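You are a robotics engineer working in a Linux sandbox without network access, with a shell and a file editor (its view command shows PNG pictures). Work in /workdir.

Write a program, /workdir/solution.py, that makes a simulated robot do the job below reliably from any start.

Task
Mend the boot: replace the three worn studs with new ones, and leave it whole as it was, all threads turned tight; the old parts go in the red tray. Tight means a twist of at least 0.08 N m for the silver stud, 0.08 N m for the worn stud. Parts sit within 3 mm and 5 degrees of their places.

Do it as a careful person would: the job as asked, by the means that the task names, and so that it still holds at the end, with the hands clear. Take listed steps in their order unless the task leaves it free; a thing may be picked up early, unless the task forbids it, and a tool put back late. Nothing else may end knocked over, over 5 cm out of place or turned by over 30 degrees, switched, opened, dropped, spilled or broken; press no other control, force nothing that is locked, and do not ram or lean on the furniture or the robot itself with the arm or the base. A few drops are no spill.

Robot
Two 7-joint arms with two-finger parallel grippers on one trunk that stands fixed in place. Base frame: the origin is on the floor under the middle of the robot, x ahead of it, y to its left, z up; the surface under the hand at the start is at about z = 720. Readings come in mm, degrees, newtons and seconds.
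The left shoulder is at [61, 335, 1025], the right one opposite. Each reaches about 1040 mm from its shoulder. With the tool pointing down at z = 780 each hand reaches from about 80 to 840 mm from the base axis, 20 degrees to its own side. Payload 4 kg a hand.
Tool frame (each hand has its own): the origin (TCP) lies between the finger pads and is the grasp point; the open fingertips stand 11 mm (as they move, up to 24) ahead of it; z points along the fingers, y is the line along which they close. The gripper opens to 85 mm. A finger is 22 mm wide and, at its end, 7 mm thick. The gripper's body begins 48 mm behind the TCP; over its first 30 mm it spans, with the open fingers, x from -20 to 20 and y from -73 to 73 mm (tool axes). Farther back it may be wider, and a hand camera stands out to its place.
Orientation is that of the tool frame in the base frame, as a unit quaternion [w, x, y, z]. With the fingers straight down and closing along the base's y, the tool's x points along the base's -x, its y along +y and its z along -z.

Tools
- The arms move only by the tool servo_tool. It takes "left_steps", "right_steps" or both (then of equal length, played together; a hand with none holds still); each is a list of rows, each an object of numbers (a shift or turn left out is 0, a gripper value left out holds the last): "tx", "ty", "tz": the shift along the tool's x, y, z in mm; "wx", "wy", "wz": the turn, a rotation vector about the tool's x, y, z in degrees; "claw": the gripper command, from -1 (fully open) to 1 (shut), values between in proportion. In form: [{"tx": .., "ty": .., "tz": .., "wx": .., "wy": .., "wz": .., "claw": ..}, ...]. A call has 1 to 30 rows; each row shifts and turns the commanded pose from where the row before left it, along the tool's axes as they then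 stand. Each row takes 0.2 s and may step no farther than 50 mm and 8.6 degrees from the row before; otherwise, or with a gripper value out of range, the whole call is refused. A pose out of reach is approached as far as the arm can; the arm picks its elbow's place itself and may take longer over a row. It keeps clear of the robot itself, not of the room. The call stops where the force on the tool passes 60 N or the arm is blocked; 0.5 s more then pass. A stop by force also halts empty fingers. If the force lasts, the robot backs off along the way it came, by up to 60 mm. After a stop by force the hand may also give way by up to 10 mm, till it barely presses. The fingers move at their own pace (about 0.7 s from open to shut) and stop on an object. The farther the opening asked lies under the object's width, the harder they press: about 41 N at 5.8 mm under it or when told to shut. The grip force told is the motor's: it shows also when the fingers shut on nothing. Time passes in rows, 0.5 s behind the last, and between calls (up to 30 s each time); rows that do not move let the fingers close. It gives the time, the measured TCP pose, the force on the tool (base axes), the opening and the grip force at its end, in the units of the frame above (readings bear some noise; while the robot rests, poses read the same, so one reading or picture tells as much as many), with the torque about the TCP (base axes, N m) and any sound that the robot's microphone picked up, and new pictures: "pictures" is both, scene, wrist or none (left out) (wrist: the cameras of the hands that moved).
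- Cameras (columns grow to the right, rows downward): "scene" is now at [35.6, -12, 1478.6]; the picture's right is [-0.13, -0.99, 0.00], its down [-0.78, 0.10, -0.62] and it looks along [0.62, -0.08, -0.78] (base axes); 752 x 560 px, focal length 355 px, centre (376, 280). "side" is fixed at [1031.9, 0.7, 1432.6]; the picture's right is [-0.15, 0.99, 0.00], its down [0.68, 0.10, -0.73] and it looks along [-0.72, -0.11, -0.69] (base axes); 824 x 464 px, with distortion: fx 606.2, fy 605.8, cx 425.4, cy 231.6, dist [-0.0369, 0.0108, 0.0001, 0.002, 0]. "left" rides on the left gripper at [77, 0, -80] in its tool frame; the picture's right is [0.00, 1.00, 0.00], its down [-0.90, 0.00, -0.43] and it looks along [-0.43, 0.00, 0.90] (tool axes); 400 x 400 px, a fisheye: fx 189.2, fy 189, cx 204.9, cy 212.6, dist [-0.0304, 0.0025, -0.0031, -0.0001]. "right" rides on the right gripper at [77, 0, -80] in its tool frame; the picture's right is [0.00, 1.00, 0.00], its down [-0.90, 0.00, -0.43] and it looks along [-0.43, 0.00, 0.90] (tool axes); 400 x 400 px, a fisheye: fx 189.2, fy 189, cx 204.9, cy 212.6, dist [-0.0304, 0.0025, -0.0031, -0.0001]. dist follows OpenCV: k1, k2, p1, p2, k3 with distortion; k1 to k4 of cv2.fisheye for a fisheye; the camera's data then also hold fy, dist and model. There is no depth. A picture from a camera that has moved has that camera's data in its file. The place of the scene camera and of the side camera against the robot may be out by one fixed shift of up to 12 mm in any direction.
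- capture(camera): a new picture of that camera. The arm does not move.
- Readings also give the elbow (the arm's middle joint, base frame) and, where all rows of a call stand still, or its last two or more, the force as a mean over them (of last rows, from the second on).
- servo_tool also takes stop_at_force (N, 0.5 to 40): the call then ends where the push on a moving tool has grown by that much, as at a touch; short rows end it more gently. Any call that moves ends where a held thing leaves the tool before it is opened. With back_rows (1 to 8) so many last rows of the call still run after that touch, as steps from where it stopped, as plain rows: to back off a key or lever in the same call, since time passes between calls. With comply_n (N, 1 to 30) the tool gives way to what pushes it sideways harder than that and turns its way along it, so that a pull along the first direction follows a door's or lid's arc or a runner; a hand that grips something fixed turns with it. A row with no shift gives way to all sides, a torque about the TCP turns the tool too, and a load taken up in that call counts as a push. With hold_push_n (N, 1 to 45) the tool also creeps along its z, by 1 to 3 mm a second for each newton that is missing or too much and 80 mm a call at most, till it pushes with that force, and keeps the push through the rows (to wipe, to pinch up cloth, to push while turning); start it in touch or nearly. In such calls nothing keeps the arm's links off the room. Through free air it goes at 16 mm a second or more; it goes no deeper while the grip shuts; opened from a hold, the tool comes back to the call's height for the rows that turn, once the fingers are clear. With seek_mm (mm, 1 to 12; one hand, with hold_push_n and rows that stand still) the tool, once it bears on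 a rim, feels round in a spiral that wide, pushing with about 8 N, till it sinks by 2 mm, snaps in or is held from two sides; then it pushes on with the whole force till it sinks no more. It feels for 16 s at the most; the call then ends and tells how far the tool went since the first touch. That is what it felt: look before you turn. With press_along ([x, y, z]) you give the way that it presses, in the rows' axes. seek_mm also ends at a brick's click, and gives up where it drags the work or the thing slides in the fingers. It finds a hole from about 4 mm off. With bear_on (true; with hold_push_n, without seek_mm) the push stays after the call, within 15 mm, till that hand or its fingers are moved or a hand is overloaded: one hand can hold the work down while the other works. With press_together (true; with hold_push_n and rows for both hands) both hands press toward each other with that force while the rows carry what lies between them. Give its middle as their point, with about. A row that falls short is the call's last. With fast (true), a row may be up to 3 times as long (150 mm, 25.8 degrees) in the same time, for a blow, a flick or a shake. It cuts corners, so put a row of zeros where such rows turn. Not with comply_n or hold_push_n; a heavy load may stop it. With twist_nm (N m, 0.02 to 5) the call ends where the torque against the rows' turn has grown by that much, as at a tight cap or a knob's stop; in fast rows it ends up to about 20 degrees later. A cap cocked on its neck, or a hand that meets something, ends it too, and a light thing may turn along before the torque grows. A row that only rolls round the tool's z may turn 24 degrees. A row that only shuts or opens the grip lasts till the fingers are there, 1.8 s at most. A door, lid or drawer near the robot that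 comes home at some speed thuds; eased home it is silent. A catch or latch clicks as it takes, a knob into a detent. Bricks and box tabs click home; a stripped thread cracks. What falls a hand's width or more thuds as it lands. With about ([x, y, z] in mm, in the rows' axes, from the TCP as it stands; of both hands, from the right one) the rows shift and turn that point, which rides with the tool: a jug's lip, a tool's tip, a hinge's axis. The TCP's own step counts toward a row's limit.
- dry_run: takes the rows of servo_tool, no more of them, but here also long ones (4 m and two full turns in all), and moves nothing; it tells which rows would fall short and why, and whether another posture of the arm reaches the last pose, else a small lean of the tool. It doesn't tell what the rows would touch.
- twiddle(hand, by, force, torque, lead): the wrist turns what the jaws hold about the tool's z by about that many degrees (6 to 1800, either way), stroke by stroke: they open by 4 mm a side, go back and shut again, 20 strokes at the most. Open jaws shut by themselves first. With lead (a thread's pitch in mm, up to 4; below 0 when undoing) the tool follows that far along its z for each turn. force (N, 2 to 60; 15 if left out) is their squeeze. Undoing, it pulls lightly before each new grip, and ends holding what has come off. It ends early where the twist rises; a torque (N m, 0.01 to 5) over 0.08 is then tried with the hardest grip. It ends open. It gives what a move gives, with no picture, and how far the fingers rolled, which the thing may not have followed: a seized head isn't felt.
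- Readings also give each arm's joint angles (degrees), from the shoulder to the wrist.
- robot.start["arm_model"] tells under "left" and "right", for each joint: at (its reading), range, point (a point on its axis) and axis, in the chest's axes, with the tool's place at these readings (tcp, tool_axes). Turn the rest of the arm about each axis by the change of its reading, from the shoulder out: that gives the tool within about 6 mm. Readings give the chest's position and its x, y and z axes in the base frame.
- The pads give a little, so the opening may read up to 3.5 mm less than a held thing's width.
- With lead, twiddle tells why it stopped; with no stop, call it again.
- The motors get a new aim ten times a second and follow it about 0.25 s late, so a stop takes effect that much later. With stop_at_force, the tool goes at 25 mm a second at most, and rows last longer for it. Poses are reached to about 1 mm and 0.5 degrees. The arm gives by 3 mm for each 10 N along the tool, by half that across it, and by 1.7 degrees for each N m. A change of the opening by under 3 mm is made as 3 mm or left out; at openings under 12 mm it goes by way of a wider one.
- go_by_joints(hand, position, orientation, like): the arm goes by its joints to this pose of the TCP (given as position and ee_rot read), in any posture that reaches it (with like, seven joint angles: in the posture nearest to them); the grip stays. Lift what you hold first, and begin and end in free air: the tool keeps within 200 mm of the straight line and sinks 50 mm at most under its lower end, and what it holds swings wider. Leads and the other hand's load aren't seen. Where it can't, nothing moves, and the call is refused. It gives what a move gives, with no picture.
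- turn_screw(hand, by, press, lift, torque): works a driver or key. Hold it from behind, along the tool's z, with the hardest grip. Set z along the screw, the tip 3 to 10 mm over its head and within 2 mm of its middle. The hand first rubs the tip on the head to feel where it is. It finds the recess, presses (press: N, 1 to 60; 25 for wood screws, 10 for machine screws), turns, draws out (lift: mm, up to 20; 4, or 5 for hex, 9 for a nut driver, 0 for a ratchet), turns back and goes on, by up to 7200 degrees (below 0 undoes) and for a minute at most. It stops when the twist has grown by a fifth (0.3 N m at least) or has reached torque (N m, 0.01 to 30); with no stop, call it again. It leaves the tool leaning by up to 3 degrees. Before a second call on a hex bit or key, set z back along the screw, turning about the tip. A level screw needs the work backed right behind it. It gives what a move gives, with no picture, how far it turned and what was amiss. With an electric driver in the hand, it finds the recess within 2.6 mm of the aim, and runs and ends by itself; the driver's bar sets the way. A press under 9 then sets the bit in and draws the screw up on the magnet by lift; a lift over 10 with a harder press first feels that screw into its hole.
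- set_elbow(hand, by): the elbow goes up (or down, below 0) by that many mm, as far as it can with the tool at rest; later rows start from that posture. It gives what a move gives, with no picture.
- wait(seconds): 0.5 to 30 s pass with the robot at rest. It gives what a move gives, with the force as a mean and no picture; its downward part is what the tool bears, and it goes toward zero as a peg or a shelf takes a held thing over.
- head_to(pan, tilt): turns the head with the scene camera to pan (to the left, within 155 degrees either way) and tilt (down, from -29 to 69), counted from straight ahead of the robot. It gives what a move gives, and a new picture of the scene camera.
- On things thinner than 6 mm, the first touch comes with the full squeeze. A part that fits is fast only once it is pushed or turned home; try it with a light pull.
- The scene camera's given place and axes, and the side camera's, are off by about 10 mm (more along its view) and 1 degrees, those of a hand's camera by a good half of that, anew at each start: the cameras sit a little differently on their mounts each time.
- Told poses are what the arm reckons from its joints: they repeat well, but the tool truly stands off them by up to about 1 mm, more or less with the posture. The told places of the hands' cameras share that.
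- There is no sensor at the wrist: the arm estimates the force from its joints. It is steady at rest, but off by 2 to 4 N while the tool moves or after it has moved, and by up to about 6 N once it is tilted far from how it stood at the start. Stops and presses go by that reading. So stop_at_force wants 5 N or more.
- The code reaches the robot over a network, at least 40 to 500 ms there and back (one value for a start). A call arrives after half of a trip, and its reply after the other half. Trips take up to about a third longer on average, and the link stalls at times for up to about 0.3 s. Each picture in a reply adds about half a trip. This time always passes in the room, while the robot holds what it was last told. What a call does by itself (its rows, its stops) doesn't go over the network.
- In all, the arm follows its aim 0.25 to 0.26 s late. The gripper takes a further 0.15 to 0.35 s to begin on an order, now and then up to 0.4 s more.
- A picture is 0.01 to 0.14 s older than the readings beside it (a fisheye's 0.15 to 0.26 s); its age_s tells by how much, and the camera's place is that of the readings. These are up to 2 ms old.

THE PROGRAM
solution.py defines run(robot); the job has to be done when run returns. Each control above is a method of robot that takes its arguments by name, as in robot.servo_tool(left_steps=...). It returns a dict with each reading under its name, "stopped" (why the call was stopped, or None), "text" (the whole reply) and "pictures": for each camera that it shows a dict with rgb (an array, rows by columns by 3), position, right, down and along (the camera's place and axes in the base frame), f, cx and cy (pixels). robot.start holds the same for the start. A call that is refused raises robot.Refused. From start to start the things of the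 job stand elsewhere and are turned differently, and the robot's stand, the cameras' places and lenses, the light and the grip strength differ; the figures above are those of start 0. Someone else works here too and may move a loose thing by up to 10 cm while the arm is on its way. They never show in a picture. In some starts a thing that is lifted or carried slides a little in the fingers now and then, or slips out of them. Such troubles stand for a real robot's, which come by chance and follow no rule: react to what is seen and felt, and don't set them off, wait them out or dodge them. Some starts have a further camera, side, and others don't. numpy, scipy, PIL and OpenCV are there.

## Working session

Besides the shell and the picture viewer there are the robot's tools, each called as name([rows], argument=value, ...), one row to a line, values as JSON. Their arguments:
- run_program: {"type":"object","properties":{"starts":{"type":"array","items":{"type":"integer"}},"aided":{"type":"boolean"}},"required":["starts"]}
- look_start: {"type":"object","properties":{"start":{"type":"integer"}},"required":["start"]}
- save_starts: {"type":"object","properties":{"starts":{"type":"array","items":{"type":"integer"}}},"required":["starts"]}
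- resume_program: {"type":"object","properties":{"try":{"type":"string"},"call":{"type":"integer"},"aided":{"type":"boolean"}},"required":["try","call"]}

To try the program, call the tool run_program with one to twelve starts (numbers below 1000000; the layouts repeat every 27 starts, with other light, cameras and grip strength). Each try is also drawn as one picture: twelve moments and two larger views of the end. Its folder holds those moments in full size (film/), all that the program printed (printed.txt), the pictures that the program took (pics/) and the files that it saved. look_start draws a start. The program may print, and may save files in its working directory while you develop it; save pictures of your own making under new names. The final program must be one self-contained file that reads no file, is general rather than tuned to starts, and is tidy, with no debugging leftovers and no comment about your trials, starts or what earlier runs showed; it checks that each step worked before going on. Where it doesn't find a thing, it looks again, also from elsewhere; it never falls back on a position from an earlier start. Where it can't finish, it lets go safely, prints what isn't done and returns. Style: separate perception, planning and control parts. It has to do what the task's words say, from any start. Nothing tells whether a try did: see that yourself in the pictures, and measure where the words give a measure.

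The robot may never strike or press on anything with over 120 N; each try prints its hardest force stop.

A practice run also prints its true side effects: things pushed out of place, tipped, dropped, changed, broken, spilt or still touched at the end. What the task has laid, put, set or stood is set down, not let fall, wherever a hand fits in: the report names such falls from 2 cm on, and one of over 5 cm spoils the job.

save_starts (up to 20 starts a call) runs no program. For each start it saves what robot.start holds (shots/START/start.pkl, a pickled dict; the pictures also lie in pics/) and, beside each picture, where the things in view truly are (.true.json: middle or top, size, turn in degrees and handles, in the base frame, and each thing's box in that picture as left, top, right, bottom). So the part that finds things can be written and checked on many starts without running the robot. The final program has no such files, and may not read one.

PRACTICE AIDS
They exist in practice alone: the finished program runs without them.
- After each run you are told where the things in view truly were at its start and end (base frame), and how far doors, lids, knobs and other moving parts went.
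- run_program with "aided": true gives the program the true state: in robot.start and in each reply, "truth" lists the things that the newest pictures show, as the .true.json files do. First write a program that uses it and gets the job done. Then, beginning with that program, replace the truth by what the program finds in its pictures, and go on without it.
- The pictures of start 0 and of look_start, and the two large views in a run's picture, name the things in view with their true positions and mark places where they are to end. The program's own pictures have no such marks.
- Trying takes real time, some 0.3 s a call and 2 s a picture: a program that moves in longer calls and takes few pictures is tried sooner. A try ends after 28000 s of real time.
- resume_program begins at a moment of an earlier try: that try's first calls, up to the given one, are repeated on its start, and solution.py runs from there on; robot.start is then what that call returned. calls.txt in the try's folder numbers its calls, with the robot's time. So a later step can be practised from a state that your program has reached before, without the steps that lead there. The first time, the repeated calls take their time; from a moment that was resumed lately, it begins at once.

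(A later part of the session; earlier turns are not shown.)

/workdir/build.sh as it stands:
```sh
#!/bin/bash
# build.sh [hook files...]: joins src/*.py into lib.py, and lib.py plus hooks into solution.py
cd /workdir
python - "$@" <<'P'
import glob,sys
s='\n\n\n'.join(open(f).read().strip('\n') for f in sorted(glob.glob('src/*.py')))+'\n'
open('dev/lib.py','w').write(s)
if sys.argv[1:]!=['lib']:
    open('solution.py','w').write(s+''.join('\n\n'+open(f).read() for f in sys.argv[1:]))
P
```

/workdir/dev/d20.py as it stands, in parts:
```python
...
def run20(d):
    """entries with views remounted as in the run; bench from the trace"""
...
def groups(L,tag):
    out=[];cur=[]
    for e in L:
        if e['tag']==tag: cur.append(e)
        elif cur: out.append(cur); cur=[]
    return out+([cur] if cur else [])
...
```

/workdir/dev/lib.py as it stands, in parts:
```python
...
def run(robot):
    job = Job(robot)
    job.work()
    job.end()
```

```bash
cd /workdir && cat dev/hook_data2.py dev/hook_log.py dev/hook_trace.py dev/d20.py dev/t_change.py dev/rep.py
```

```text
# ---- dev only: drops studs along the carry paths and records how they look
import random
def _truth(name, near):
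    seen = {}
    for e in SPY.log[-9:]:
        for t in e['truth'] or []:
            if t['name'] == name: seen[tuple(np.round(np.array(t['centre']) / 6))] = t
    known = [t for t in seen.values() if all(length(np.array(t['centre']) - k) > 6 for k in near)]
    return known[0] if known else None
def _all(name): return [np.array(t['centre'], float) for e in SPY.log[-9:] for t in e['truth'] or [] if t['name'] == name]
def _drop(job, start, goal, rnd):
    arm, rig = job.arm, job.rig
    rig.go(start)
    legs = arm.linkage.route(Room(job.bench), arm.aim, goal, arm.gap)
    rows = [r for leg in legs for p in (*leg, None) for r in (arm.rows_to(p) if p else [{}])][:28]
    n = rnd.randrange(0, len(rows)); rows[n]['claw'] = 0.3; rows = rows[:n + 4]
    arm.read(SPY.servo_tool(**{arm.side + '_steps': rows + [{}]})); arm.closed = False; arm.load = None; arm.aim = arm.pose
    note('## dropped', n, arm.pose.p.round())
def _cycle(job, kind, n, rnd, others):
    name = {'worn': 'worn stud', 'new': 'silver stud'}[kind]; rig = job.rig; bench = job.bench
    for k in range(n):
        arm = job.arm; index = rnd.choice(list(job.sockets)); tn = plan_turning(arm.linkage, bench, bench.socket(index))
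        top = arm.linkage.column(tn.grip(tn.high), bench.socket(index)[2] + (40 if kind == 'worn' else 66))[-1]
        if kind == 'worn':
            _drop(job, top, poses_round(arm.linkage, Room(bench), bench.tray.p + 22 * UP, 17, (0,), nearest=85, aheads=(85, 110))[0], rnd)
        else:
            low = bench.block((rnd.choice((-50, 0, 50)), rnd.choice((-25, 25)), 30))
            _drop(job, arm.linkage.within_reach(Pose(low, pointing(arm.linkage.outward(low) + 90))), top, rnd)
        rig.park(arm); rig.attempt = rnd.choice((0, 0, 0, 2)); job.take_stock(); rig.attempt = 0
        t = _truth(name, others); note('## lost', kind, t)
        if not t: return False
        P = np.array(t['centre'], float)
        views = rig.look_round(P + at_height(np.array([rnd.gauss(0, 3), rnd.gauss(0, 3)]), 0), (-100, 0, 100))
        for e in SPY.log[-len(views):]: e['tag'] = 'near ' + kind; e['it'] = t
        stud = Stud.at(kind, resting(kind, P, rnd.uniform(0, 360) if kind == 'worn' else rig.examine('new', P).heading, t['tilt'], bench.height_at(P))) if kind == 'worn' or P[2] < 735 or True else None
        for tries in range(3):
            plan = plan_pick(arm.linkage, bench, stud, job.failed_grasps)
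            if not plan: return False
            job.failed_grasps.append(plan[1])
            try:
                rig.hover(plan[1], 30, plan[2], stud.middle)
                SPY.tag = 'hover ' + kind; arm.look(); SPY.log[-1]['it'] = t; SPY.tag = ''
                descend(arm, plan[1]); take(arm, least=11); break
            except Trouble as e: note('## pick failed', e); arm.back_off()
        else: return False
        job.failed_grasps = []; job.gripped(stud); arm.rise(arm.pose.p[2] + 30)
    return True
def _work(job):
    rnd = random.Random(str(SPY.start['right_position'])); rig = job.rig
    job.begin(); first = job.arm; left = 6
    silver = _all('silver stud') + [np.array(t['centre'], float) for e in SPY.log for t in e['truth'] or [] if t['name'] == 'silver stud']
    for index in list(job.sockets)[:2]:
        try:
            stud = rig.inspect_socket(index); tn = plan_turning(job.arm.linkage, job.bench, job.bench.socket(index))
            others = [np.array(t['centre'], float) for e in SPY.log for t in e['truth'] or [] if t['name'] == 'worn stud']
            others = [o for o in others if apart(o, tn.foot) > 6]
            unscrew(job.arm, tn, job.reach_stud(tn, stud, 1)); job.arm.load = tn.stud_at_mouth('worn'); job.sockets[index] = 'open'
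            if _cycle(job, 'worn', left, rnd, others): job.put_in_tray(); break
            left = 3
        except Exception as e: note('## worn ended', repr(e)); job.arm.back_off(); left = 3
    for _ in range(2):
        try:
            if job.arm.load: job.lay_on_block()
            rig.park(job.arm); job.take_stock()
            stud = rig.examine('new', job.candidates[0].middle); others = [o for o in _all('silver stud') + [np.array(t['centre'], float) for e in SPY.log[-14:] for t in e['truth'] or [] if t['name'] == 'silver stud'] if apart(o, stud.middle) > 6]
            job.pick(stud, job.bench.block.p)
            if _cycle(job, 'new', 4, rnd, others): break
        except Exception as e: note('## new ended', repr(e)); job.arm.back_off()
Job.work = _work
# ---- dev only: logging wrapper
import pickle, traceback, time
import builtins
_out = []
def note(*a): _out.append(' '.join(str(v) for v in a))
class Spy:
    def __init__(s, robot):
        s._r = robot; s.start = robot.start; s.Refused = robot.Refused; s.log = []; s.tag = ''; s.last = dict(robot.start); s.verbose = True
    def __getattr__(s, name):
        f = getattr(s._r, name)
        def call(**k):
            o = f(**k)
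            s.last.update({a: b for a, b in o.items() if a not in ('pictures', 'truth', 'text')})
            for cam, pic in (o.get('pictures') or {}).items():
                s.log.append(dict(tag=s.tag, cam=cam, pic=pic, truth=o.get('truth'), state={a: b for a, b in s.last.items() if a.startswith(('left', 'right', 'time'))}))
            if s.verbose and name != 'capture':
                h = k.get('hand') or ('left' if 'left_steps' in k else 'right')
                note('  .', name[:5], h[0], len(k.get(h + '_steps', [])), {a: b for a, b in k.items() if 'steps' not in a and a != 'hand'} or '', 't', o.get('time_s'), o.get(h + '_position'), 'F', o.get(h + '_ft_force'), 'Mz', (o.get(h + '_moment') or [0] * 3)[2], 'g', o.get(h + '_finger_gap'), 'J', [round(v) for v in o.get(h + '_joint angles', [])], (o['stopped'] or '')[:110], o.get('sound') or '')
            return o
        return call
    def save(s): pickle.dump(s.log, open('log.pkl', 'wb')); open('trace.txt', 'w').write('\n'.join(_out) + '\n')
def _traced(owner, name, show=None):
    f = getattr(owner, name) if owner else globals()[name]
    def g(*a, **k):
        if owner in (Job, Rig): note('>>', name, *[x for x in a[1:] if isinstance(x, (int, str))]); SPY.tag = name
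        elif owner is None and not show: note(' >', name)
        try: r = f(*a, **k)
        except Trouble as t: note('!!', name, t); raise
        except Exception: note('!!', name, 'EXC', traceback.format_exc()[-700:]); raise
        if show: note('  =', name, show(r, *a))
        return r
    if owner: setattr(owner, name, g)
    else: globals()[name] = g
def _st(s, *a): return s and f'{s.kind} {s.middle.round(1)} h{wrap(s.heading):.0f} t{s.tilt:.0f} s{s.score:.2f}'
def _po(p): return f'{p.p.round(1)} f{swing_and_facing(p.R)[1]:.0f} lean{angle_between(p.z, -UP):.0f}'
for n in 'take_stock pick lay_on_block raise_stud stand_new_stud put_in_tray count_strays clear_stray reach_stud remove_worn bring_new resume_new advance begin review recover end'.split(): _traced(Job, n)
for n in 'find_bench measure_camera feel_block survey still_there look_in_tray check_tray inspect_socket'.split(): _traced(Rig, n)
_traced(Rig, 'examine', _st)
for n in ('stand_in_hole', 'unscrew', 'start_thread', 'descend'): _traced(None, n)
_traced(None, 'tighten', lambda r, *a: r); _traced(None, 'seated', lambda r, *a: r); _traced(None, 'touch_down', lambda r, *a: round(r, 1))
_traced(StudFit, 'follow', _st); _traced(None, 'plan_turning', lambda r, *a: (r.lean, round(r.low), round(r.high)))
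_traced(None, 'fit_loose_stud', _st); _traced(None, 'fit_seated_stud', _st)
_traced(None, 'find_studs', lambda r, *a: [_st(s) for s in r]); _traced(None, 'plan_pick', lambda r, *a: r and (round(r[0], 1), _po(r[1]), round(r[2]))); _traced(None, 'plan_laying', lambda r, *a: _po(r))
_traced(None, 'plan_drop', lambda r, *a: _po(r[0])); _traced(None, 'plan_standing', lambda r, *a: _po(r[0])); _traced(None, 'find_tray', lambda r, *a: r and (r.p.round(1), round(r.yaw)))
_traced(None, 'tray_contents', lambda r, *a: r and np.round(r).tolist()); _traced(None, 'empty_socket', lambda r, v, p: r is not None and (r.round(1), (r - p).round(1)))
_traced(None, 'fit_block', lambda r, *a: (r[0].p.round(1), round(r[0].yaw, 1), r[1].round(1))); _traced(None, 'search_boot', lambda r, *a: (round(r[0], 2), r[1] and r[1].p.round(1)))
_traced(None, 'brownness', lambda r, *a: r.round(2))
_traced(None, 'comes_free', lambda r, *a: r)
def _inhand(arm, why):
    if not arm.holding or 'truth' not in SPY.start: return
    tag = SPY.tag; SPY.tag = 'held ' + why
    o = arm.robot.capture(camera=arm.side); SPY.tag = tag
    S = [t for t in o.get('truth') or [] if t['name'] in ('silver stud', 'worn stud')]
    t = min(S, key=lambda t: length(np.array(t['centre']) - arm.pose.p), default=None)
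    note('  = held', why, t and (arm.pose.local(np.array(t['centre'])).round(1), t['tilt']), 'thought', arm.load and (arm.load.middle.round(1), round(angle_between(arm.pose.R @ arm.load.pose.z, UP))))
_g = Job.gripped
def _gr(s, stud): _g(s, stud); _inhand(s.arm, 'grip')
Job.gripped = _gr
_tr = Arm.travel
def _trav(s, *a, **k): _tr(s, *a, **k); _inhand(s, 'travel')
Arm.travel = _trav
_run = run
def run(robot):
    global SPY
    SPY = Spy(robot)
    try: _run(SPY)
    except Exception: t = traceback.format_exc(); note(t); print(t[-500:])
    finally: SPY.save()
from data import *
import re
def run20(d):
    """entries with views remounted as in the run; bench from the trace"""
    L=load(d); tr=open(d+'/trace.txt').read()
    mounts={}; side='right'; blocks=[]
    for l in tr.split('\n'):
        m=re.match(r'  \. \w+ ([lr]) ',l)
        if m: side={'l':'left','r':'right'}[m.group(1)]
        m=re.match(r'  = fit_block \(array\(\[(.*?)\]\), ([-\d.]+), array\(\[(.*?)\]\)\)',l)
        if m: mounts[side]=np.array([float(x) for x in m.group(3).split(',')]); blocks.append(([float(x) for x in m.group(1).split(',')],float(m.group(2))))
    for e in L:
        if e['cam'] in mounts: e['view']=view(e,mounts[e['cam']])
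    L=[e for e in L if 'view' in e]
    block=Pose.flat(*blocks[2][0],blocks[2][1])
    sc,boot=search_boot([e for e in L if e['tag']=='survey'][0]['view'],block.p[2]+111)
    bench=Bench(block.p[2]-21,boot,block)
    G=groups(L,'survey'); bench.tray=find_tray([e['view'] for e in G[0]],bench)
    white={}
    for c in mounts:
        V=[e['view'] for e in L if e['cam']==c and e['view'].camera.p[2]>1010]
        white[c]=sole_white(V[:7],boot)
    return L,bench,white
def groups(L,tag):
    out=[];cur=[]
    for e in L:
        if e['tag']==tag: cur.append(e)
        elif cur: out.append(cur); cur=[]
    return out+([cur] if cur else [])
def loose(G):
    s={}
    for e in G:
        for t in e['truth'] or []:
            if t['name'] in('silver stud','worn stud') and t['centre'][2]<800: s[t['name'],tuple(np.round(np.array(t['centre'])/8))]=t
    return list(s.values())
from d20 import *
def ground_grid(bench,cell,border,above):
    places = bench_grid(bench, cell, border)
    heights = np.full(places.shape[:2], bench.table, np.float32)
    for outline, top in bench.surfaces():
        drawn(None, (bench.block.local(outline) - bench.block.local(places[0, 0]))[:, :2] / cell, top, heights)
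    places[..., 2] = heights + above
    return places
def logs(view): return blur(np.log(view.rgb+6),0.7)
if __name__=='__main__':
  ims=[];lab=[]
  for n in (8,11,12,13,19,22,23,17):
    L,b,w=run20(f'/workdir/runs/020_start{n}')
    GG=groups(L,'survey'); R=GG[0]
    for G in GG[1:]:
        T=loose(G); W=[t for t in T if t['name']=='worn stud']
        if W or n==17: break
    P=ground_grid(b,2.0,150,5)
    tot=wt=0; D=[];Wt=[]
    for r,e in zip(R,G):
        v0,v1=r['view'],e['view']
        d=v0.sample(v0.layer(logs),P)-v1.sample(v1.layer(logs),P)
        ok=past_boot(v0,b.boot,P)&past_boot(v1,b.boot,P)
        d-=np.median(d[ok],axis=0); d=d.mean(-1)*ok
        d=cv2.morphologyEx(d.astype(np.float32),cv2.MORPH_TOPHAT,cv2.getStructuringElement(cv2.MORPH_ELLIPSE,(15,15)))
        d=blur(d,2.5)
        weights=ok*(1.6/v1.pixel_size(P)).clip(max=1.2)**4
        tot+=weights*d; wt+=weights
    print(n,R[0]['cam'],G[0]['cam'],[round(length(r['view'].camera.p-e['view'].camera.p),1) for r,e in zip(R,G)])
    m=np.dstack([np.clip(tot/(wt+.1)*1500,0,255)]*3).astype('u1').copy()
    for t in W:
        u=((b.block.local(np.array(t['centre'],float))-b.block.local(P[0,0]))[:2]/2).astype(int); cv2.circle(m,tuple(u.tolist()),14,(255,0,0))
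    ims.append(m); lab.append(n)
  sheet(ims,3,labels=lab)
import glob,sys,re
for f in sorted(glob.glob(f'/workdir/runs/{sys.argv[1]}_start*/trace.txt')):
    L=open(f).read().split('\n'); t=0; out=[]; prev=''
    for l in L:
        m=re.search(r' t (\d+)\.\d ',l)
        if m: t=m.group(1)
        if l.startswith('!!') and not prev.startswith('!!'): out.append(f'{t}:{l[3:70]}')
        if l.startswith('  = tighten'): out.append(f'{t}:T{float(l.split()[2]):.0f}')
        if 'Traceback' in l: out.append('CRASH')
        prev=l
    print(f.split('/')[3],t,' | '.join(out)[:900])
```

```bash
cd /workdir && for s in 24 25 26 37 31 57 61 96 45 28 83 32; do echo "=== $s"; grep -E '##|Setback|Trouble|TROUBLE' runs/021_start$s/trace.txt | cut -c1-170 | head -24; done
```

```text
=== 24
## dropped 6 [ 631. -518.  912.]
## lost worn {'name': 'worn stud', 'centre': [607.0, -542.0, 874.0], 'size': [17.0, 20.0, 18.0], 'yaw': 39.0, 'tilt': 0, 'foot_top_z': [866.0, 883.0]}
## worn ended Trouble('the stud slipped out of the fingers')
## dropped 20 [ 668. -451.  911.]
## lost worn {'name': 'worn stud', 'centre': [612.0, -347.0, 874.0], 'size': [17.0, 20.0, 18.0], 'yaw': 58.0, 'tilt': 0, 'foot_top_z': [865.0, 882.0]}
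## pick failed the fingers shut to 0 mm, which is not a stud
## pick failed the fingers shut to 0 mm, which is not a stud
## pick failed the fingers shut to 0 mm, which is not a stud
## dropped 1 [ 710. -335.  918.]
## lost new {'name': 'silver stud', 'centre': [710.0, -330.0, 754.0], 'size': [17.0, 20.0, 22.0], 'yaw': -19.0, 'tilt': 92, 'foot_top_z': [745.0, 763.0]}
## dropped 4 [ 682. -303.  918.]
## lost new {'name': 'silver stud', 'centre': [711.0, -282.0, 754.0], 'size': [17.0, 20.0, 22.0], 'yaw': 19.0, 'tilt': 91, 'foot_top_z': [744.0, 763.0]}
## new ended Trouble('the new stud is not where it was seen')
## dropped 1 [ 710. -334.  918.]
## lost new {'name': 'silver stud', 'centre': [710.0, -337.0, 755.0], 'size': [17.0, 20.0, 22.0], 'yaw': -89.0, 'tilt': 109, 'foot_top_z': [743.0, 766.0]}
## new ended Trouble('the new stud is not where it was seen')
=== 25
## dropped 9 [459. 139. 836.]
## lost worn {'name': 'worn stud', 'centre': [454.0, 135.0, 737.0], 'size': [17.0, 20.0, 18.0], 'yaw': 119.0, 'tilt': 35, 'foot_top_z': [725.0, 749.0]}
## dropped 22 [459. 139. 835.]
## lost worn {'name': 'worn stud', 'centre': [419.0, 105.0, 728.0], 'size': [17.0, 20.0, 18.0], 'yaw': 67.0, 'tilt': 91, 'foot_top_z': [720.0, 737.0]}
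## dropped 18 [460. 138. 835.]
## lost worn {'name': 'worn stud', 'centre': [380.0, 59.0, 728.0], 'size': [17.0, 20.0, 18.0], 'yaw': 19.0, 'tilt': 91, 'foot_top_z': [715.0, 741.0]}
## dropped 4 [574.  16. 912.]
## lost worn {'name': 'worn stud', 'centre': [605.0, -3.0, 739.0], 'size': [17.0, 20.0, 18.0], 'yaw': -16.0, 'tilt': 155, 'foot_top_z': [728.0, 751.0]}
## dropped 10 [460. 138. 830.]
## lost worn {'name': 'worn stud', 'centre': [403.0, 116.0, 728.0], 'size': [17.0, 20.0, 18.0], 'yaw': -16.0, 'tilt': 91, 'foot_top_z': [715.0, 741.0]}
## dropped 12 [460. 140. 835.]
## lost worn {'name': 'worn stud', 'centre': [408.0, 52.0, 728.0], 'size': [17.0, 20.0, 18.0], 'yaw': -136.0, 'tilt': 91, 'foot_top_z': [715.0, 741.0]}
## dropped 5 [617. -84. 917.]
## lost new {'name': 'silver stud', 'centre': [187.0, -321.0, 9.0], 'size': [17.0, 20.0, 22.0], 'yaw': -78.0, 'tilt': 111, 'foot_top_z': [-7.0, 25.0]}
## new ended Trouble('there is no way to look at a place from near by')
## new ended Trouble('the new stud is not where it was seen')
=== 26
## dropped 5 [460. 140. 912.]
## lost worn {'name': 'worn stud', 'centre': [508.0, 85.0, 738.0], 'size': [17.0, 20.0, 18.0], 'yaw': 72.0, 'tilt': 180, 'foot_top_z': [729.0, 746.0]}
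## worn ended Trouble('there is no room for the hand at the next pose')
## worn ended Trouble('the stud slipped out of the fingers')
## dropped 12 [647. 135. 918.]
## lost new {'name': 'silver stud', 'centre': [582.0, 265.0, 737.0], 'size': [17.0, 20.0, 22.0], 'yaw': -71.0, 'tilt': 91, 'foot_top_z': [724.0, 750.0]}
## dropped 6 [579.  51. 918.]
## lost new {'name': 'silver stud', 'centre': [594.0, -28.0, 737.0], 'size': [17.0, 20.0, 22.0], 'yaw': -126.0, 'tilt': 91, 'foot_top_z': [724.0, 750.0]}
## new ended Trouble('the socket is out of reach')
## dropped 3 [ 510. -151.  918.]
## lost new {'name': 'silver stud', 'centre': [366.0, -212.0, 728.0], 'size': [17.0, 20.0, 22.0], 'yaw': -83.0, 'tilt': 91, 'foot_top_z': [715.0, 741.0]}
## dropped 10 [695.  -5. 918.]
## lost new {'name': 'silver stud', 'centre': [664.0, -3.0, 861.0], 'size': [17.0, 20.0, 22.0], 'yaw': -57.0, 'tilt': 111, 'foot_top_z': [849.0, 873.0]}
## new ended Trouble('the socket is out of reach')
=== 37
## dropped 1 [607. -71. 913.]
## lost worn {'name': 'worn stud', 'centre': [641.0, -107.0, 860.0], 'size': [17.0, 20.0, 18.0], 'yaw': -94.0, 'tilt': 0, 'foot_top_z': [852.0, 869.0]}
## dropped 10 [458.  90. 837.]
## lost worn {'name': 'worn stud', 'centre': [402.0, 129.0, 728.0], 'size': [17.0, 20.0, 18.0], 'yaw': -47.0, 'tilt': 91, 'foot_top_z': [715.0, 741.0]}
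## dropped 16 [456.  91. 887.]
## lost worn {'name': 'worn stud', 'centre': [287.0, -130.0, 728.0], 'size': [17.0, 20.0, 18.0], 'yaw': -129.0, 'tilt': 91, 'foot_top_z': [715.0, 741.0]}
## dropped 7 [456.  92. 887.]
## lost worn {'name': 'worn stud', 'centre': [376.0, 21.0, 729.0], 'size': [17.0, 20.0, 18.0], 'yaw': -9.0, 'tilt': 180, 'foot_top_z': [720.0, 738.0]}
## worn ended Trouble('there is no room for the hand at the next pose')
## worn ended Trouble('the stud slipped out of the fingers')
## dropped 2 [ 541. -216.  919.]
## lost new {'name': 'silver stud', 'centre': [570.0, -231.0, 738.0], 'size': [17.0, 20.0, 22.0], 'yaw': -90.0, 'tilt': 116, 'foot_top_z': [723.0, 754.0]}
## dropped 0 [ 490. -166.  889.]
## lost new {'name': 'silver stud', 'centre': [497.0, -172.0, 749.0], 'size': [17.0, 20.0, 22.0], 'yaw': 40.0, 'tilt': 91, 'foot_top_z': [736.0, 762.0]}
## dropped 6 [610.  19. 918.]
## lost new {'name': 'silver stud', 'centre': [553.0, -64.0, 738.0], 'size': [17.0, 20.0, 22.0], 'yaw': 102.0, 'tilt': 111, 'foot_top_z': [722.0, 754.0]}
## dropped 10 [ 636. -109.  919.]
## lost new {'name': 'silver stud', 'centre': [639.0, -116.0, 751.0], 'size': [17.0, 20.0, 22.0], 'yaw': -32.0, 'tilt': 91, 'foot_top_z': [743.0, 760.0]}
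## new ended Trouble('there is no way to look at a place from near by')
## dropped 4 [ 553. -197.  908.]
## lost new {'name': 'silver stud', 'centre': [535.0, -222.0, 749.0], 'size': [17.0, 20.0, 22.0], 'yaw': 108.0, 'tilt': 91, 'foot_top_z': [741.0, 758.0]}
## dropped 0 [ 540. -116.  888.]
## lost new {'name': 'silver stud', 'centre': [540.0, -114.0, 749.0], 'size': [17.0, 20.0, 22.0], 'yaw': -63.0, 'tilt': 91, 'foot_top_z': [741.0, 758.0]}
## dropped 8 [629.  51. 918.]
=== 31
## dropped 12 [484.   0. 912.]
## lost worn {'name': 'worn stud', 'centre': [301.0, -74.0, 728.0], 'size': [17.0, 20.0, 18.0], 'yaw': 22.0, 'tilt': 91, 'foot_top_z': [720.0, 737.0]}
## dropped 2 [554.   7. 913.]
## lost worn {'name': 'worn stud', 'centre': [652.0, -1.0, 860.0], 'size': [17.0, 20.0, 18.0], 'yaw': -143.0, 'tilt': 33, 'foot_top_z': [846.0, 874.0]}
## dropped 6 [449.  13. 912.]
## lost worn {'name': 'worn stud', 'centre': [393.0, 25.0, 728.0], 'size': [17.0, 20.0, 18.0], 'yaw': 164.0, 'tilt': 91, 'foot_top_z': [715.0, 741.0]}
## dropped 7 [449.  15. 912.]
## lost worn {'name': 'worn stud', 'centre': [505.0, 31.0, 741.0], 'size': [17.0, 20.0, 18.0], 'yaw': -134.0, 'tilt': 91, 'foot_top_z': [733.0, 750.0]}
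## dropped 12 [454.  12. 831.]
## lost worn {'name': 'worn stud', 'centre': [384.0, 29.0, 737.0], 'size': [17.0, 20.0, 18.0], 'yaw': 166.0, 'tilt': 94, 'foot_top_z': [727.0, 746.0]}
## dropped 7 [367. -59. 913.]
## lost worn {'name': 'worn stud', 'centre': [492.0, -6.0, 753.0], 'size': [17.0, 20.0, 18.0], 'yaw': 4.0, 'tilt': 91, 'foot_top_z': [740.0, 766.0]}
## pick failed the fingers shut to 29 mm, which is not a stud
## pick failed the right hand did not get where it was sent (None)
## pick failed the fingers met something on the way down
## worn ended Trouble('the right hand did not get where it was sent (None)')
## dropped 4 [566. -62. 917.]
## lost new {'name': 'silver stud', 'centre': [596.0, -63.0, 738.0], 'size': [17.0, 20.0, 22.0], 'yaw': 33.0, 'tilt': 111, 'foot_top_z': [722.0, 754.0]}
## dropped 14 [648. 136. 917.]
## lost new {'name': 'silver stud', 'centre': [669.0, 153.0, 860.0], 'size': [17.0, 20.0, 22.0], 'yaw': -157.0, 'tilt': 91, 'foot_top_z': [847.0, 873.0]}
## dropped 1 [ 540. -114.  919.]
## lost new {'name': 'silver stud', 'centre': [528.0, -168.0, 749.0], 'size': [17.0, 20.0, 22.0], 'yaw': -136.0, 'tilt': 91, 'foot_top_z': [741.0, 758.0]}
## new ended Trouble('there is no room for the hand at the next pose')
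## new ended Trouble('there is no room for the hand at the next pose')
=== 57
## dropped 17 [ 646. -396.  914.]
## lost worn {'name': 'worn stud', 'centre': [557.0, -400.0, 874.0], 'size': [17.0, 20.0, 18.0], 'yaw': 52.0, 'tilt': 1, 'foot_top_z': [865.0, 883.0]}
## pick failed the fingers shut to 0 mm, which is not a stud
## pick failed the fingers shut to 0 mm, which is not a stud
## pick failed the fingers shut to 0 mm, which is not a stud
## dropped 18 [ 662. -386.  914.]
## lost worn {'name': 'worn stud', 'centre': [610.0, -344.0, 873.0], 'size': [17.0, 20.0, 18.0], 'yaw': 58.0, 'tilt': 0, 'foot_top_z': [865.0, 882.0]}
## pick failed the fingers shut to 0 mm, which is not a stud
## pick failed the fingers shut to 0 mm, which is not a stud
## pick failed the fingers shut to 0 mm, which is not a stud
## dropped 4 [ 668. -320.  920.]
## lost new {'name': 'silver stud', 'centre': [711.0, -291.0, 755.0], 'size': [17.0, 20.0, 22.0], 'yaw': -86.0, 'tilt': 92, 'foot_top_z': [746.0, 764.0]}
## dropped 4 [ 717. -304.  920.]
## lost new {'name': 'silver stud', 'centre': [760.0, -279.0, 757.0], 'size': [17.0, 20.0, 22.0], 'yaw': -57.0, 'tilt': 178, 'foot_top_z': [745.0, 768.0]}
## new ended Trouble('the new stud is not where it was seen')
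## dropped 7 [ 650. -487.  920.]
## lost new {'name': 'silver stud', 'centre': [760.0, -339.0, 753.0], 'size': [17.0, 20.0, 22.0], 'yaw': -94.0, 'tilt': 92, 'foot_top_z': [745.0, 762.0]}
## new ended Trouble('the new stud is not where it was seen')
=== 61
## dropped 9 [495.   2. 861.]
## lost worn {'name': 'worn stud', 'centre': [485.0, 57.0, 728.0], 'size': [17.0, 20.0, 18.0], 'yaw': -179.0, 'tilt': 91, 'foot_top_z': [715.0, 741.0]}
## dropped 3 [587. -57. 912.]
## lost worn {'name': 'worn stud', 'centre': [693.0, -88.0, 860.0], 'size': [17.0, 20.0, 18.0], 'yaw': 61.0, 'tilt': 91, 'foot_top_z': [847.0, 873.0]}
## dropped 7 [495.   2. 886.]
## lost worn {'name': 'worn stud', 'centre': [320.0, 20.0, 728.0], 'size': [17.0, 20.0, 18.0], 'yaw': -3.0, 'tilt': 35, 'foot_top_z': [713.0, 742.0]}
## dropped 13 [507. -12. 912.]
## lost worn {'name': 'worn stud', 'centre': [484.0, -40.0, 728.0], 'size': [17.0, 20.0, 18.0], 'yaw': -113.0, 'tilt': 91, 'foot_top_z': [715.0, 741.0]}
## dropped 6 [ 592. -104.  912.]
## lost worn {'name': 'worn stud', 'centre': [538.0, -32.0, 737.0], 'size': [17.0, 20.0, 18.0], 'yaw': -178.0, 'tilt': 91, 'foot_top_z': [729.0, 746.0]}
## dropped 11 [531. -37. 912.]
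## lost worn {'name': 'worn stud', 'centre': [526.0, -137.0, 737.0], 'size': [17.0, 20.0, 18.0], 'yaw': 61.0, 'tilt': 91, 'foot_top_z': [724.0, 750.0]}
## dropped 13 [692. -12. 918.]
## lost new {'name': 'silver stud', 'centre': [625.0, -35.0, 738.0], 'size': [17.0, 20.0, 22.0], 'yaw': -35.0, 'tilt': 111, 'foot_top_z': [722.0, 754.0]}
## dropped 7 [ 633. -230.  917.]
## lost new {'name': 'silver stud', 'centre': [558.0, -229.0, 750.0], 'size': [17.0, 20.0, 22.0], 'yaw': -143.0, 'tilt': 111, 'foot_top_z': [734.0, 766.0]}
## dropped 12 [692. -12. 918.]
## lost new {'name': 'silver stud', 'centre': [675.0, -29.0, 753.0], 'size': [17.0, 20.0, 22.0], 'yaw': -67.0, 'tilt': 35, 'foot_top_z': [736.0, 769.0]}
## new ended Trouble('there is no way to look at a place from near by')
## new ended Trouble('the stud slipped out of the fingers')
=== 96
## dropped 9 [ 628. -125.  861.]
## lost worn {'name': 'worn stud', 'centre': [803.0, -177.0, 874.0], 'size': [17.0, 20.0, 18.0], 'yaw': 105.0, 'tilt': 28, 'foot_top_z': [861.0, 888.0]}
## worn ended Trouble('the stud slipped out of the fingers')
## dropped 7 [ 628. -125.  887.]
## lost worn {'name': 'worn stud', 'centre': [801.0, -183.0, 874.0], 'size': [17.0, 20.0, 18.0], 'yaw': 103.0, 'tilt': 20, 'foot_top_z': [862.0, 887.0]}
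## worn ended Trouble('the stud slipped out of the fingers')
## new ended Trouble('the new stud is not where it was seen')
## dropped 8 [ 636. -320.  918.]
## lost new {'name': 'silver stud', 'centre': [546.0, -285.0, 751.0], 'size': [17.0, 20.0, 22.0], 'yaw': -85.0, 'tilt': 71, 'foot_top_z': [739.0, 763.0]}
## new ended Trouble('the new stud is not where it was seen')
=== 45
## dropped 10 [ 643. -505.  912.]
## lost worn {'name': 'worn stud', 'centre': [607.0, -542.0, 873.0], 'size': [17.0, 20.0, 18.0], 'yaw': 39.0, 'tilt': 0, 'foot_top_z': [865.0, 882.0]}
## worn ended Trouble('the stud slipped out of the fingers')
## dropped 7 [ 634. -516.  912.]
## lost worn {'name': 'worn stud', 'centre': [622.0, -520.0, 751.0], 'size': [17.0, 20.0, 18.0], 'yaw': 5.0, 'tilt': 35, 'foot_top_z': [736.0, 765.0]}
## dropped 6 [ 680. -414.  919.]
## lost new {'name': 'silver stud', 'centre': [760.0, -282.0, 753.0], 'size': [17.0, 20.0, 22.0], 'yaw': -74.0, 'tilt': 101, 'foot_top_z': [742.0, 765.0]}
## new ended Trouble('the new stud is not where it was seen')
## new ended Trouble('the stud slipped out of the fingers')
=== 28
## dropped 20 [454.  93. 836.]
## lost worn {'name': 'worn stud', 'centre': [454.0, 93.0, 738.0], 'size': [17.0, 20.0, 18.0], 'yaw': 137.0, 'tilt': 0, 'foot_top_z': [729.0, 746.0]}
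## dropped 11 [499.  66. 912.]
## lost worn {'name': 'worn stud', 'centre': [583.0, 78.0, 738.0], 'size': [17.0, 20.0, 18.0], 'yaw': -73.0, 'tilt': 180, 'foot_top_z': [729.0, 746.0]}
## dropped 6 [548.  -5. 912.]
## lost worn {'name': 'worn stud', 'centre': [577.0, -16.0, 737.0], 'size': [17.0, 20.0, 18.0], 'yaw': 163.0, 'tilt': 35, 'foot_top_z': [722.0, 751.0]}
## dropped 0 [663. -31. 912.]
## lost worn {'name': 'worn stud', 'centre': [728.0, -52.0, 737.0], 'size': [17.0, 20.0, 18.0], 'yaw': 10.0, 'tilt': 91, 'foot_top_z': [724.0, 750.0]}
## dropped 14 [454.  93. 912.]
## lost worn {'name': 'worn stud', 'centre': [494.0, 71.0, 738.0], 'size': [17.0, 20.0, 18.0], 'yaw': 159.0, 'tilt': 0, 'foot_top_z': [729.0, 746.0]}
## dropped 0 [590.  91. 912.]
## lost worn {'name': 'worn stud', 'centre': [489.0, 50.0, 737.0], 'size': [17.0, 20.0, 18.0], 'yaw': 71.0, 'tilt': 35, 'foot_top_z': [722.0, 751.0]}
## dropped 12 [478.  69. 912.]
## lost worn {'name': 'worn stud', 'centre': [507.0, 22.0, 738.0], 'size': [17.0, 20.0, 18.0], 'yaw': 72.0, 'tilt': 180, 'foot_top_z': [729.0, 746.0]}
## dropped 6 [608.  23. 918.]
## lost new {'name': 'silver stud', 'centre': [570.0, 119.0, 740.0], 'size': [17.0, 20.0, 22.0], 'yaw': 112.0, 'tilt': 180, 'foot_top_z': [729.0, 751.0]}
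## new ended Trouble('the stud slipped out of the fingers')
## dropped 7 [ 595. -154.  918.]
## lost new {'name': 'silver stud', 'centre': [773.0, -264.0, 737.0], 'size': [17.0, 20.0, 22.0], 'yaw': -55.0, 'tilt': 91, 'foot_top_z': [724.0, 750.0]}
## dropped 7 [615. -72. 917.]
## lost new {'name': 'silver stud', 'centre': [601.0, -52.0, 739.0], 'size': [17.0, 20.0, 22.0], 'yaw': -69.0, 'tilt': 35, 'foot_top_z': [722.0, 755.0]}
=== 83
## dropped 2 [549.  49. 912.]
## lost worn {'name': 'worn stud', 'centre': [605.0, 81.0, 737.0], 'size': [17.0, 20.0, 18.0], 'yaw': 169.0, 'tilt': 33, 'foot_top_z': [723.0, 751.0]}
## worn ended Trouble('there is no room for the hand at the next pose')
## dropped 20 [453.  10. 836.]
## lost worn {'name': 'worn stud', 'centre': [477.0, -10.0, 738.0], 'size': [17.0, 20.0, 18.0], 'yaw': -51.0, 'tilt': 180, 'foot_top_z': [729.0, 746.0]}
## dropped 13 [453.  10. 836.]
## lost worn {'name': 'worn stud', 'centre': [454.0, 12.0, 738.0], 'size': [17.0, 20.0, 18.0], 'yaw': -49.0, 'tilt': 180, 'foot_top_z': [729.0, 746.0]}
## dropped 12 [496.  -0. 913.]
## lost worn {'name': 'worn stud', 'centre': [555.0, -11.0, 737.0], 'size': [17.0, 20.0, 18.0], 'yaw': -173.0, 'tilt': 35, 'foot_top_z': [725.0, 749.0]}
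## dropped 1 [ 490. -164.  918.]
## lost new {'name': 'silver stud', 'centre': [482.0, -160.0, 749.0], 'size': [17.0, 20.0, 22.0], 'yaw': 70.0, 'tilt': 91, 'foot_top_z': [741.0, 758.0]}
## dropped 3 [ 508. -181.  918.]
## lost new {'name': 'silver stud', 'centre': [529.0, -505.0, 8.0], 'size': [17.0, 20.0, 22.0], 'yaw': -134.0, 'tilt': 91, 'foot_top_z': [-5.0, 21.0]}
## new ended Trouble('there is no way to look at a place from near by')
## new ended Trouble('the stud slipped out of the fingers')
=== 32
## dropped 0 [592.  90. 912.]
## lost worn {'name': 'worn stud', 'centre': [653.0, 62.0, 861.0], 'size': [17.0, 20.0, 18.0], 'yaw': -173.0, 'tilt': 180, 'foot_top_z': [852.0, 869.0]}
## dropped 7 [456.  92. 886.]
## lost worn {'name': 'worn stud', 'centre': [381.0, -180.0, 728.0], 'size': [17.0, 20.0, 18.0], 'yaw': -104.0, 'tilt': 35, 'foot_top_z': [716.0, 740.0]}
## dropped 11 [458.  92. 835.]
## lost worn {'name': 'worn stud', 'centre': [437.0, 101.0, 729.0], 'size': [17.0, 20.0, 18.0], 'yaw': -135.0, 'tilt': 180, 'foot_top_z': [720.0, 738.0]}
## dropped 12 [456.  92. 835.]
## lost worn {'name': 'worn stud', 'centre': [459.0, 94.0, 738.0], 'size': [17.0, 20.0, 18.0], 'yaw': -85.0, 'tilt': 180, 'foot_top_z': [729.0, 746.0]}
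## dropped 3 [619.  -6. 912.]
## lost worn {'name': 'worn stud', 'centre': [658.0, -28.0, 861.0], 'size': [17.0, 20.0, 18.0], 'yaw': 54.0, 'tilt': 180, 'foot_top_z': [852.0, 869.0]}
## dropped 7 [537.   4. 910.]
## lost worn {'name': 'worn stud', 'centre': [544.0, -77.0, 737.0], 'size': [17.0, 20.0, 18.0], 'yaw': 146.0, 'tilt': 91, 'foot_top_z': [729.0, 746.0]}
## dropped 7 [ 604. -123.  918.]
## lost new {'name': 'silver stud', 'centre': [598.0, -97.0, 737.0], 'size': [17.0, 20.0, 22.0], 'yaw': 140.0, 'tilt': 91, 'foot_top_z': [724.0, 750.0]}
## new ended Trouble('there is no room for the hand at the next pose')
```

```bash
cd /workdir && ls runs/021_start24 && grep -vE '^  \. ' runs/021_start24/trace.txt | cut -c1-200 | head -90
```

```text
calls.txt
film
film.png
log.pkl
pics
printed.txt
solution.py
trace.txt
>> begin
>> find_bench
  = search_boot (0.8, array([ 566., -409.,  852.]))
  = search_boot (0.63, array([ 593., -445.,  852.]))
>> take_stock
>> survey
>> measure_camera
  = fit_block (array([ 735.4, -285.6,  741. ]), 89.7, array([-2.7,  1.2, 13.3, -0.2,  0. ,  0.4]))
>> feel_block
  = touch_down -0.2
  = fit_block (array([ 735.4, -285.6,  740.6]), 89.7, array([-2.7,  0.8, 13.6, -0.3, -0. ,  0.4]))
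  = search_boot (0.69, array([ 584. , -436. ,  851.6]))
  = fit_block (array([ 735.4, -285.6,  740.6]), 89.7, array([-2.7,  0.8, 13.6, -0.3, -0. ,  0.4]))
  = find_tray (array([ 723.3, -541.7,  728.6]), 23)
  = find_studs ['new [ 679.2 -281.4  737.5] h-91 t88 s1.42', 'new [ 758.3 -443.3  737.3] h71 t92 s1.23', 'new [ 493.6 -334.6  738.6] h117 t35 s0.92', 'new [ 616.9 -342.7  858.6] h20 t107 s1.24']
  = brownness [ 0.29 -0.    0.01  0.29  0.24  0.01]
>> inspect_socket 3
  = empty_socket False
  = fit_seated_stud worn [ 557.7 -399.8  855.6] h37 t0 s2.23
  = plan_turning (0, -157, 143)
>> reach_stud 1
 > descend
 > unscrew
  = comes_free False
  = comes_free False
  = comes_free False
  = comes_free False
  = comes_free False
  = comes_free True
  = plan_turning (0, -171, 129)
  = held travel (array([ 0.5,  0.4, 18. ]), 0) thought (array([ 0. ,  0. , 17.5]), 0)
## dropped 6 [ 631. -518.  912.]
>> take_stock
>> survey
  = search_boot (0.7, array([ 584. , -436. ,  851.6]))
  = fit_block (array([ 735.2, -285.8,  740.6]), 89.8, array([-2.7,  0.8, 13.6, -0.3, -0. ,  0.4]))
  = find_tray (array([ 723.1, -541.7,  728.6]), 23)
  = find_studs ['new [ 678.6 -282.6  737.4] h-86 t87 s1.28', 'new [ 757.4 -443.9  739.1] h89 t37 s1.04', 'new [ 491.6 -330.8  737.4] h-39 t91 s0.89']
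## lost worn {'name': 'worn stud', 'centre': [607.0, -542.0, 874.0], 'size': [17.0, 20.0, 18.0], 'yaw': 39.0, 'tilt': 0, 'foot_top_z': [866.0, 883.0]}
  = plan_pick (np.float64(5.7), '[ 607.  -542.   877.1] f9 lean0', 31)
 > descend
  = held grip (array([-0.7, -0.3, 20.9]), 0) thought (array([ 0.4, -0. , 16.3]), 0)
  = plan_turning (0, -151, 149)
## worn ended Trouble('the stud slipped out of the fingers')
>> inspect_socket 0
  = empty_socket False
  = fit_seated_stud worn [ 611.9 -347.1  855.6] h27 t0 s2.30
  = plan_turning (0, -151, 149)
>> reach_stud 1
 > descend
 > unscrew
  = comes_free False
  = comes_free False
  = comes_free False
  = comes_free False
  = comes_free False
  = comes_free True
  = plan_turning (0, -151, 149)
  = held travel (array([ 0.4,  0.6, 17.5]), 0) thought (array([ 0. ,  0. , 17.5]), 0)
## dropped 20 [ 668. -451.  911.]
>> take_stock
>> survey
  = search_boot (0.74, array([ 590. , -441. ,  851.6]))
  = fit_block (array([ 734.8, -285.8,  740.6]), 89.8, array([-2.7,  0.8, 13.6, -0.3, -0. ,  0.4]))
  = find_tray (array([ 722.8, -541.6,  728.6]), 23)
  = find_studs ['new [ 678.6 -282.5  737.2] h-88 t87 s1.30', 'new [ 757.3 -443.7  739.1] h94 t37 s1.06', 'new [ 491.4 -330.6  736.8] h-41 t91 s0.92', 'new [ 626.6 -479.9  747.6] h4 t180 s1.44']
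## lost worn {'name': 'worn stud', 'centre': [612.0, -347.0, 874.0], 'size': [17.0, 20.0, 18.0], 'yaw': 58.0, 'tilt': 0, 'foot_top_z': [865.0, 882.0]}
  = plan_pick (np.float64(5.7), '[ 612.  -347.   877.1] f0 lean0', 31)
 > descend
## pick failed the fingers shut to 0 mm, which is not a stud
  = plan_pick (np.float64(5.8), '[ 612.  -347.   877.1] f-60 lean0', 31)
 > descend
## pick failed the fingers shut to 0 mm, which is not a stud
  = plan_pick (np.float64(5.8), '[ 612.  -347.   877.1] f60 lean0', 31)
 > descend
## pick failed the fingers shut to 0 mm, which is not a stud
>> take_stock
>> survey
  = search_boot (0.74, array([ 590. , -441. ,  851.6]))
  = fit_block (array([ 735. , -285.6,  740.6]), 89.8, array([-2.7,  0.8, 13.6, -0.3, -0. ,  0.4]))
  = find_tray (array([ 722.3, -541.9,  728.6]), 23)
  = find_studs ['new [ 678.5 -282.6  737.3] h-87 t88 s1.25', 'new [ 757.6 -443.7  739.1] h91 t37 s1.05', 'new [ 495.7 -330.   738.6] h172 t34 s0.90', 'new [ 625.5 -474.5  747.6] h6 t180 s1.45']
>> examine new
  = fit_loose_stud new [ 679.2 -280.6  736.8] h-90 t92 s1.38
  = examine new [ 679.2 -280.6  736.8] h-90 t92 s1.38
>> pick
  = plan_pick (np.float64(9.6), '[ 673.7 -280.6  754.1] f0 lean0', 36)
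>> still_there
  = follow new [ 679.  -280.3  737.2] h-93 t92 s1.41
 > descend
```

```bash
cd /workdir && cat dev/data.py && cat dev/ed.py && cat > dev/mk_ds.py <<'E'
"""Collects surveys (first, later) with truth into one light pickle per run."""
from d20 import *
import glob,pickle,os
os.makedirs('/workdir/dev/ds',exist_ok=True)
for d in sorted(glob.glob('/workdir/runs/02[01]_start*')):
    try: L,b,w=run20(d)
    except Exception as e: print(d,'ERR',repr(e)); continue
    GG=groups(L,'survey')
    print(d[-12:],len(L),[(G[0]['cam'][0],len(G)) for G in GG],[ (k,len(groups(L,k))) for k in ('near worn','near new','hover worn','hover new')])
E
cd dev && ../build.sh lib && time python mk_ds.py
```

```text
import pickle,glob,re
from lib import *
from PIL import Image, ImageDraw
def load(d):
    L=pickle.load(open(d+'/log.pkl','rb'))
    for e in L:
        st=e['state']; h=e['cam']
        if h in('left','right'):
            w,x,y,z=st[h+'_ee_rot']; e['tool']=Pose(st[h+'_position'],Rotation.from_quat([x,y,z,w]).as_matrix()); e['gap']=st[h+'_finger_gap']
    return L
def view(e,mount=None): return View(e['pic'],mount,e.get('tool'),e.get('gap',85))
def runs(pat='01[345]'): return [d for d in sorted(glob.glob(f'/workdir/runs/{pat}_start*')) if len(glob.glob(d+'/pics/*right.png'))>15]
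def things(L,name):
    s={}
    for e in L:
        for t in e['truth'] or []:
            if t['name']==name: s[tuple(np.round(np.array(t.get('centre',t.get('top')))/8))]=t
    return list(s.values())
def sheet(ims,cols,out='/workdir/m1.png',labels=None):
    ims=[np.clip(m,0,255).astype('u1') for m in ims]; ims=[np.dstack([m]*3) if m.ndim==2 else m for m in ims]
    h=max(m.shape[0] for m in ims); w=max(m.shape[1] for m in ims)
    W=Image.new('RGB',(w*cols,h*((len(ims)+cols-1)//cols)))
    for i,m in enumerate(ims):
        m=Image.fromarray(m)
        if labels: ImageDraw.Draw(m).text((2,2),str(labels[i]),fill=(255,0,255))
        W.paste(m,((i%cols)*w,(i//cols)*h))
    W.save(out)
def crop(v,P,r=24,s=4,pts=None,img=None):
    u=v.project(np.array(P,float)).round()
    M=np.array([[1/s,0,u[0]-r],[0,1/s,u[1]-r]])
    m=cv2.warpAffine(v.rgb if img is None else img,M,(2*r*s,2*r*s),flags=cv2.INTER_CUBIC|cv2.WARP_INVERSE_MAP)
    m=np.clip(m,0,255).astype('u1'); m=np.dstack([m]*3) if m.ndim==2 else m.copy()
    if pts is not None:
        for q in ((v.project(pts)-u+r)*s).round().astype(int).reshape(-1,2):
            if 0<=q[0]<2*r*s and 0<=q[1]<2*r*s: m[q[1],q[0]]=(0,255,0)
    return m
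import os
def setup(d):
    L=load(d)
    f=d+'/cal.pkl'
    if not os.path.exists(f):
        sc,boot=search_boot(view(L[1]),852)
        V=[view(e) for e in L if e['tag'] in ('block','survey','over')]
        block,m=fit_block(V,boot*Pose.flat(*BLOCK_FROM_BOOT,BLOCK_TOP-SOLE_TOP,0))
        pickle.dump((block.p,block.yaw,m),open(f,'wb'))
    p,yaw,m=pickle.load(open(f,'rb')); block=Pose.flat(*p,yaw)
    boot=block*Pose.flat(*BLOCK_FROM_BOOT,BLOCK_TOP-SOLE_TOP,0).inverse()
    for e in L[1:]: e['view']=view(e,m)
    return L,Bench(720,boot,block),m
def studs(L):
    S=[t for t in things(L,'silver stud') if t['centre'][2]<800]; out=[]
    for tag in ('stud0','stud1','stud2'):
        V=[e['view'] for e in L if e['tag']==tag]
        if V: out.append((min(S,key=lambda t:sum(apart(v.tool.p,t['centre']) for v in V)),V))
    return out
def sub(f,a,b,n=1):
    f='/workdir/src/'+f if not f.startswith('/') else f
    s=open(f).read(); assert s.count(a)>=1,(f,a); assert n==0 or s.count(a)==1,('many',f,a); open(f,'w').write(s.replace(a,b))
def between(f,a,b,new):
    f='/workdir/src/'+f if not f.startswith('/') else f
    s=open(f).read(); i=s.index(a); j=s.index(b,i) if b else len(s); open(f,'w').write(s[:i]+new+s[j:])
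/020_start11 228 [('r', 7), ('r', 7), ('r', 7), ('r', 11), ('r', 7), ('r', 7), ('l', 11), ('l', 13), ('l', 11), ('l', 13), ('l', 11)] [('near worn', 0), ('near new', 0), ('hover worn', 0), ('hover new', 0)]
/020_start12 63 [('r', 7), ('r', 7), ('r', 7), ('r', 7)] [('near worn', 0), ('near new', 0), ('hover worn', 0), ('hover new', 0)]
/020_start13 323 [('r', 7), ('r', 7), ('r', 7), ('r', 12), ('r', 7), ('r', 7), ('r', 12), ('r', 32), ('r', 12), ('r', 13), ('r', 38), ('l', 13), ('l', 11)] [('near worn', 0), ('near new', 0), ('hover worn', 0), ('hover new', 0)]
/020_start14 88 [('r', 7), ('r', 7), ('r', 11), ('r', 11)] [('near worn', 0), ('near new', 0), ('hover worn', 0), ('hover new', 0)]
/020_start17 52 [('r', 7), ('r', 7), ('r', 7)] [('near worn', 0), ('near new', 0), ('hover worn', 0), ('hover new', 0)]
/020_start19 225 [('r', 7), ('r', 7), ('r', 7), ('r', 13), ('r', 7), ('r', 13), ('r', 13), ('r', 13), ('r', 13), ('r', 13)] [('near worn', 0), ('near new', 0), ('hover worn', 0), ('hover new', 0)]
/020_start20 94 [('r', 7), ('r', 7), ('r', 12), ('r', 12)] [('near worn', 0), ('near new', 0), ('hover worn', 0), ('hover new', 0)]
/020_start21 53 [('r', 7), ('r', 7), ('r', 7)] [('near worn', 0), ('near new', 0), ('hover worn', 0), ('hover new', 0)]
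/020_start22 237 [('r', 7), ('r', 7), ('r', 7), ('r', 13), ('r', 7), ('r', 7), ('r', 13), ('r', 13), ('r', 13), ('l', 12), ('l', 7)] [('near worn', 0), ('near new', 0), ('hover worn', 0), ('hover new', 0)]
/020_start23 64 [('r', 7), ('r', 7), ('r', 7), ('r', 7)] [('near worn', 0), ('near new', 0), ('hover worn', 0), ('hover new', 0)]
s/020_start8 63 [('r', 7), ('r', 7), ('r', 7)] [('near worn', 0), ('near new', 0), ('hover worn', 0), ('hover new', 0)]
s/020_start9 100 [('r', 7), ('r', 7), ('r', 12), ('r', 12)] [('near worn', 0), ('near new', 0), ('hover worn', 0), ('hover new', 0)]
/021_start24 115 [('r', 8), ('r', 8), ('r', 8), ('r', 8), ('r', 8), ('r', 8), ('r', 8), ('r', 8)] [('near worn', 2), ('near new', 3), ('hover worn', 2), ('hover new', 1)]
/021_start25 146 [('r', 9), ('r', 9), ('r', 9), ('r', 9), ('r', 9), ('r', 9), ('r', 9), ('r', 9), ('r', 18)] [('near worn', 6), ('near new', 0), ('hover worn', 6), ('hover new', 0)]
/021_start26 136 [('r', 9), ('r', 9), ('r', 9), ('r', 9), ('r', 9), ('r', 9), ('r', 9), ('r', 9)] [('near worn', 1), ('near new', 4), ('hover worn', 1), ('hover new', 4)]
/021_start28 204 [('r', 9), ('r', 9), ('r', 9), ('r', 9), ('r', 9), ('r', 9), ('r', 9), ('r', 9), ('r', 9), ('r', 9), ('r', 9), ('r', 9), ('r', 9)] [('near worn', 7), ('near new', 3), ('hover worn', 6), ('hover new', 2)]
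/021_start31 188 [('r', 9), ('r', 9), ('r', 9), ('r', 9), ('r', 9), ('r', 9), ('r', 9), ('r', 9), ('r', 9), ('r', 9), ('r', 9), ('r', 9)] [('near worn', 6), ('near new', 3), ('hover worn', 6), ('hover new', 3)]
/021_start32 161 [('r', 9), ('r', 9), ('r', 9), ('r', 9), ('r', 9), ('r', 9), ('r', 9), ('r', 9), ('r', 9), ('r', 9)] [('near worn', 6), ('near new', 1), ('hover worn', 6), ('hover new', 0)]
/021_start37 241 [('r', 9), ('r', 9), ('r', 9), ('r', 9), ('r', 9), ('r', 9), ('r', 9), ('r', 9), ('r', 9), ('r', 18), ('r', 9), ('r', 9), ('r', 9), ('r', 9)] [('near worn', 4), ('near new', 7), ('hover worn', 4), ('hover new', 7)]
/021_start45 82 [('r', 8), ('r', 8), ('r', 8), ('r', 8), ('r', 8), ('r', 8)] [('near worn', 2), ('near new', 1), ('hover worn', 1), ('hover new', 0)]
/021_start57 117 [('r', 8), ('r', 8), ('r', 8), ('r', 8), ('r', 8), ('r', 8), ('r', 8), ('r', 8)] [('near worn', 2), ('near new', 3), ('hover worn', 2), ('hover new', 1)]
/021_start61 184 [('r', 9), ('r', 9), ('r', 9), ('r', 9), ('r', 9), ('r', 9), ('r', 9), ('r', 9), ('r', 9), ('r', 9), ('r', 18)] [('near worn', 6), ('near new', 2), ('hover worn', 6), ('hover new', 2)]
/021_start83 138 [('r', 9), ('r', 9), ('r', 9), ('r', 9), ('r', 9), ('r', 9), ('r', 9), ('r', 18)] [('near worn', 4), ('near new', 1), ('hover worn', 4), ('hover new', 1)]
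/021_start96 83 [('r', 8), ('r', 8), ('r', 8), ('r', 8), ('r', 8), ('r', 8)] [('near worn', 2), ('near new', 1), ('hover worn', 2), ('hover new', 0)]
real	0m55.375s
user	0m47.685s
sys	0m3.539s
```

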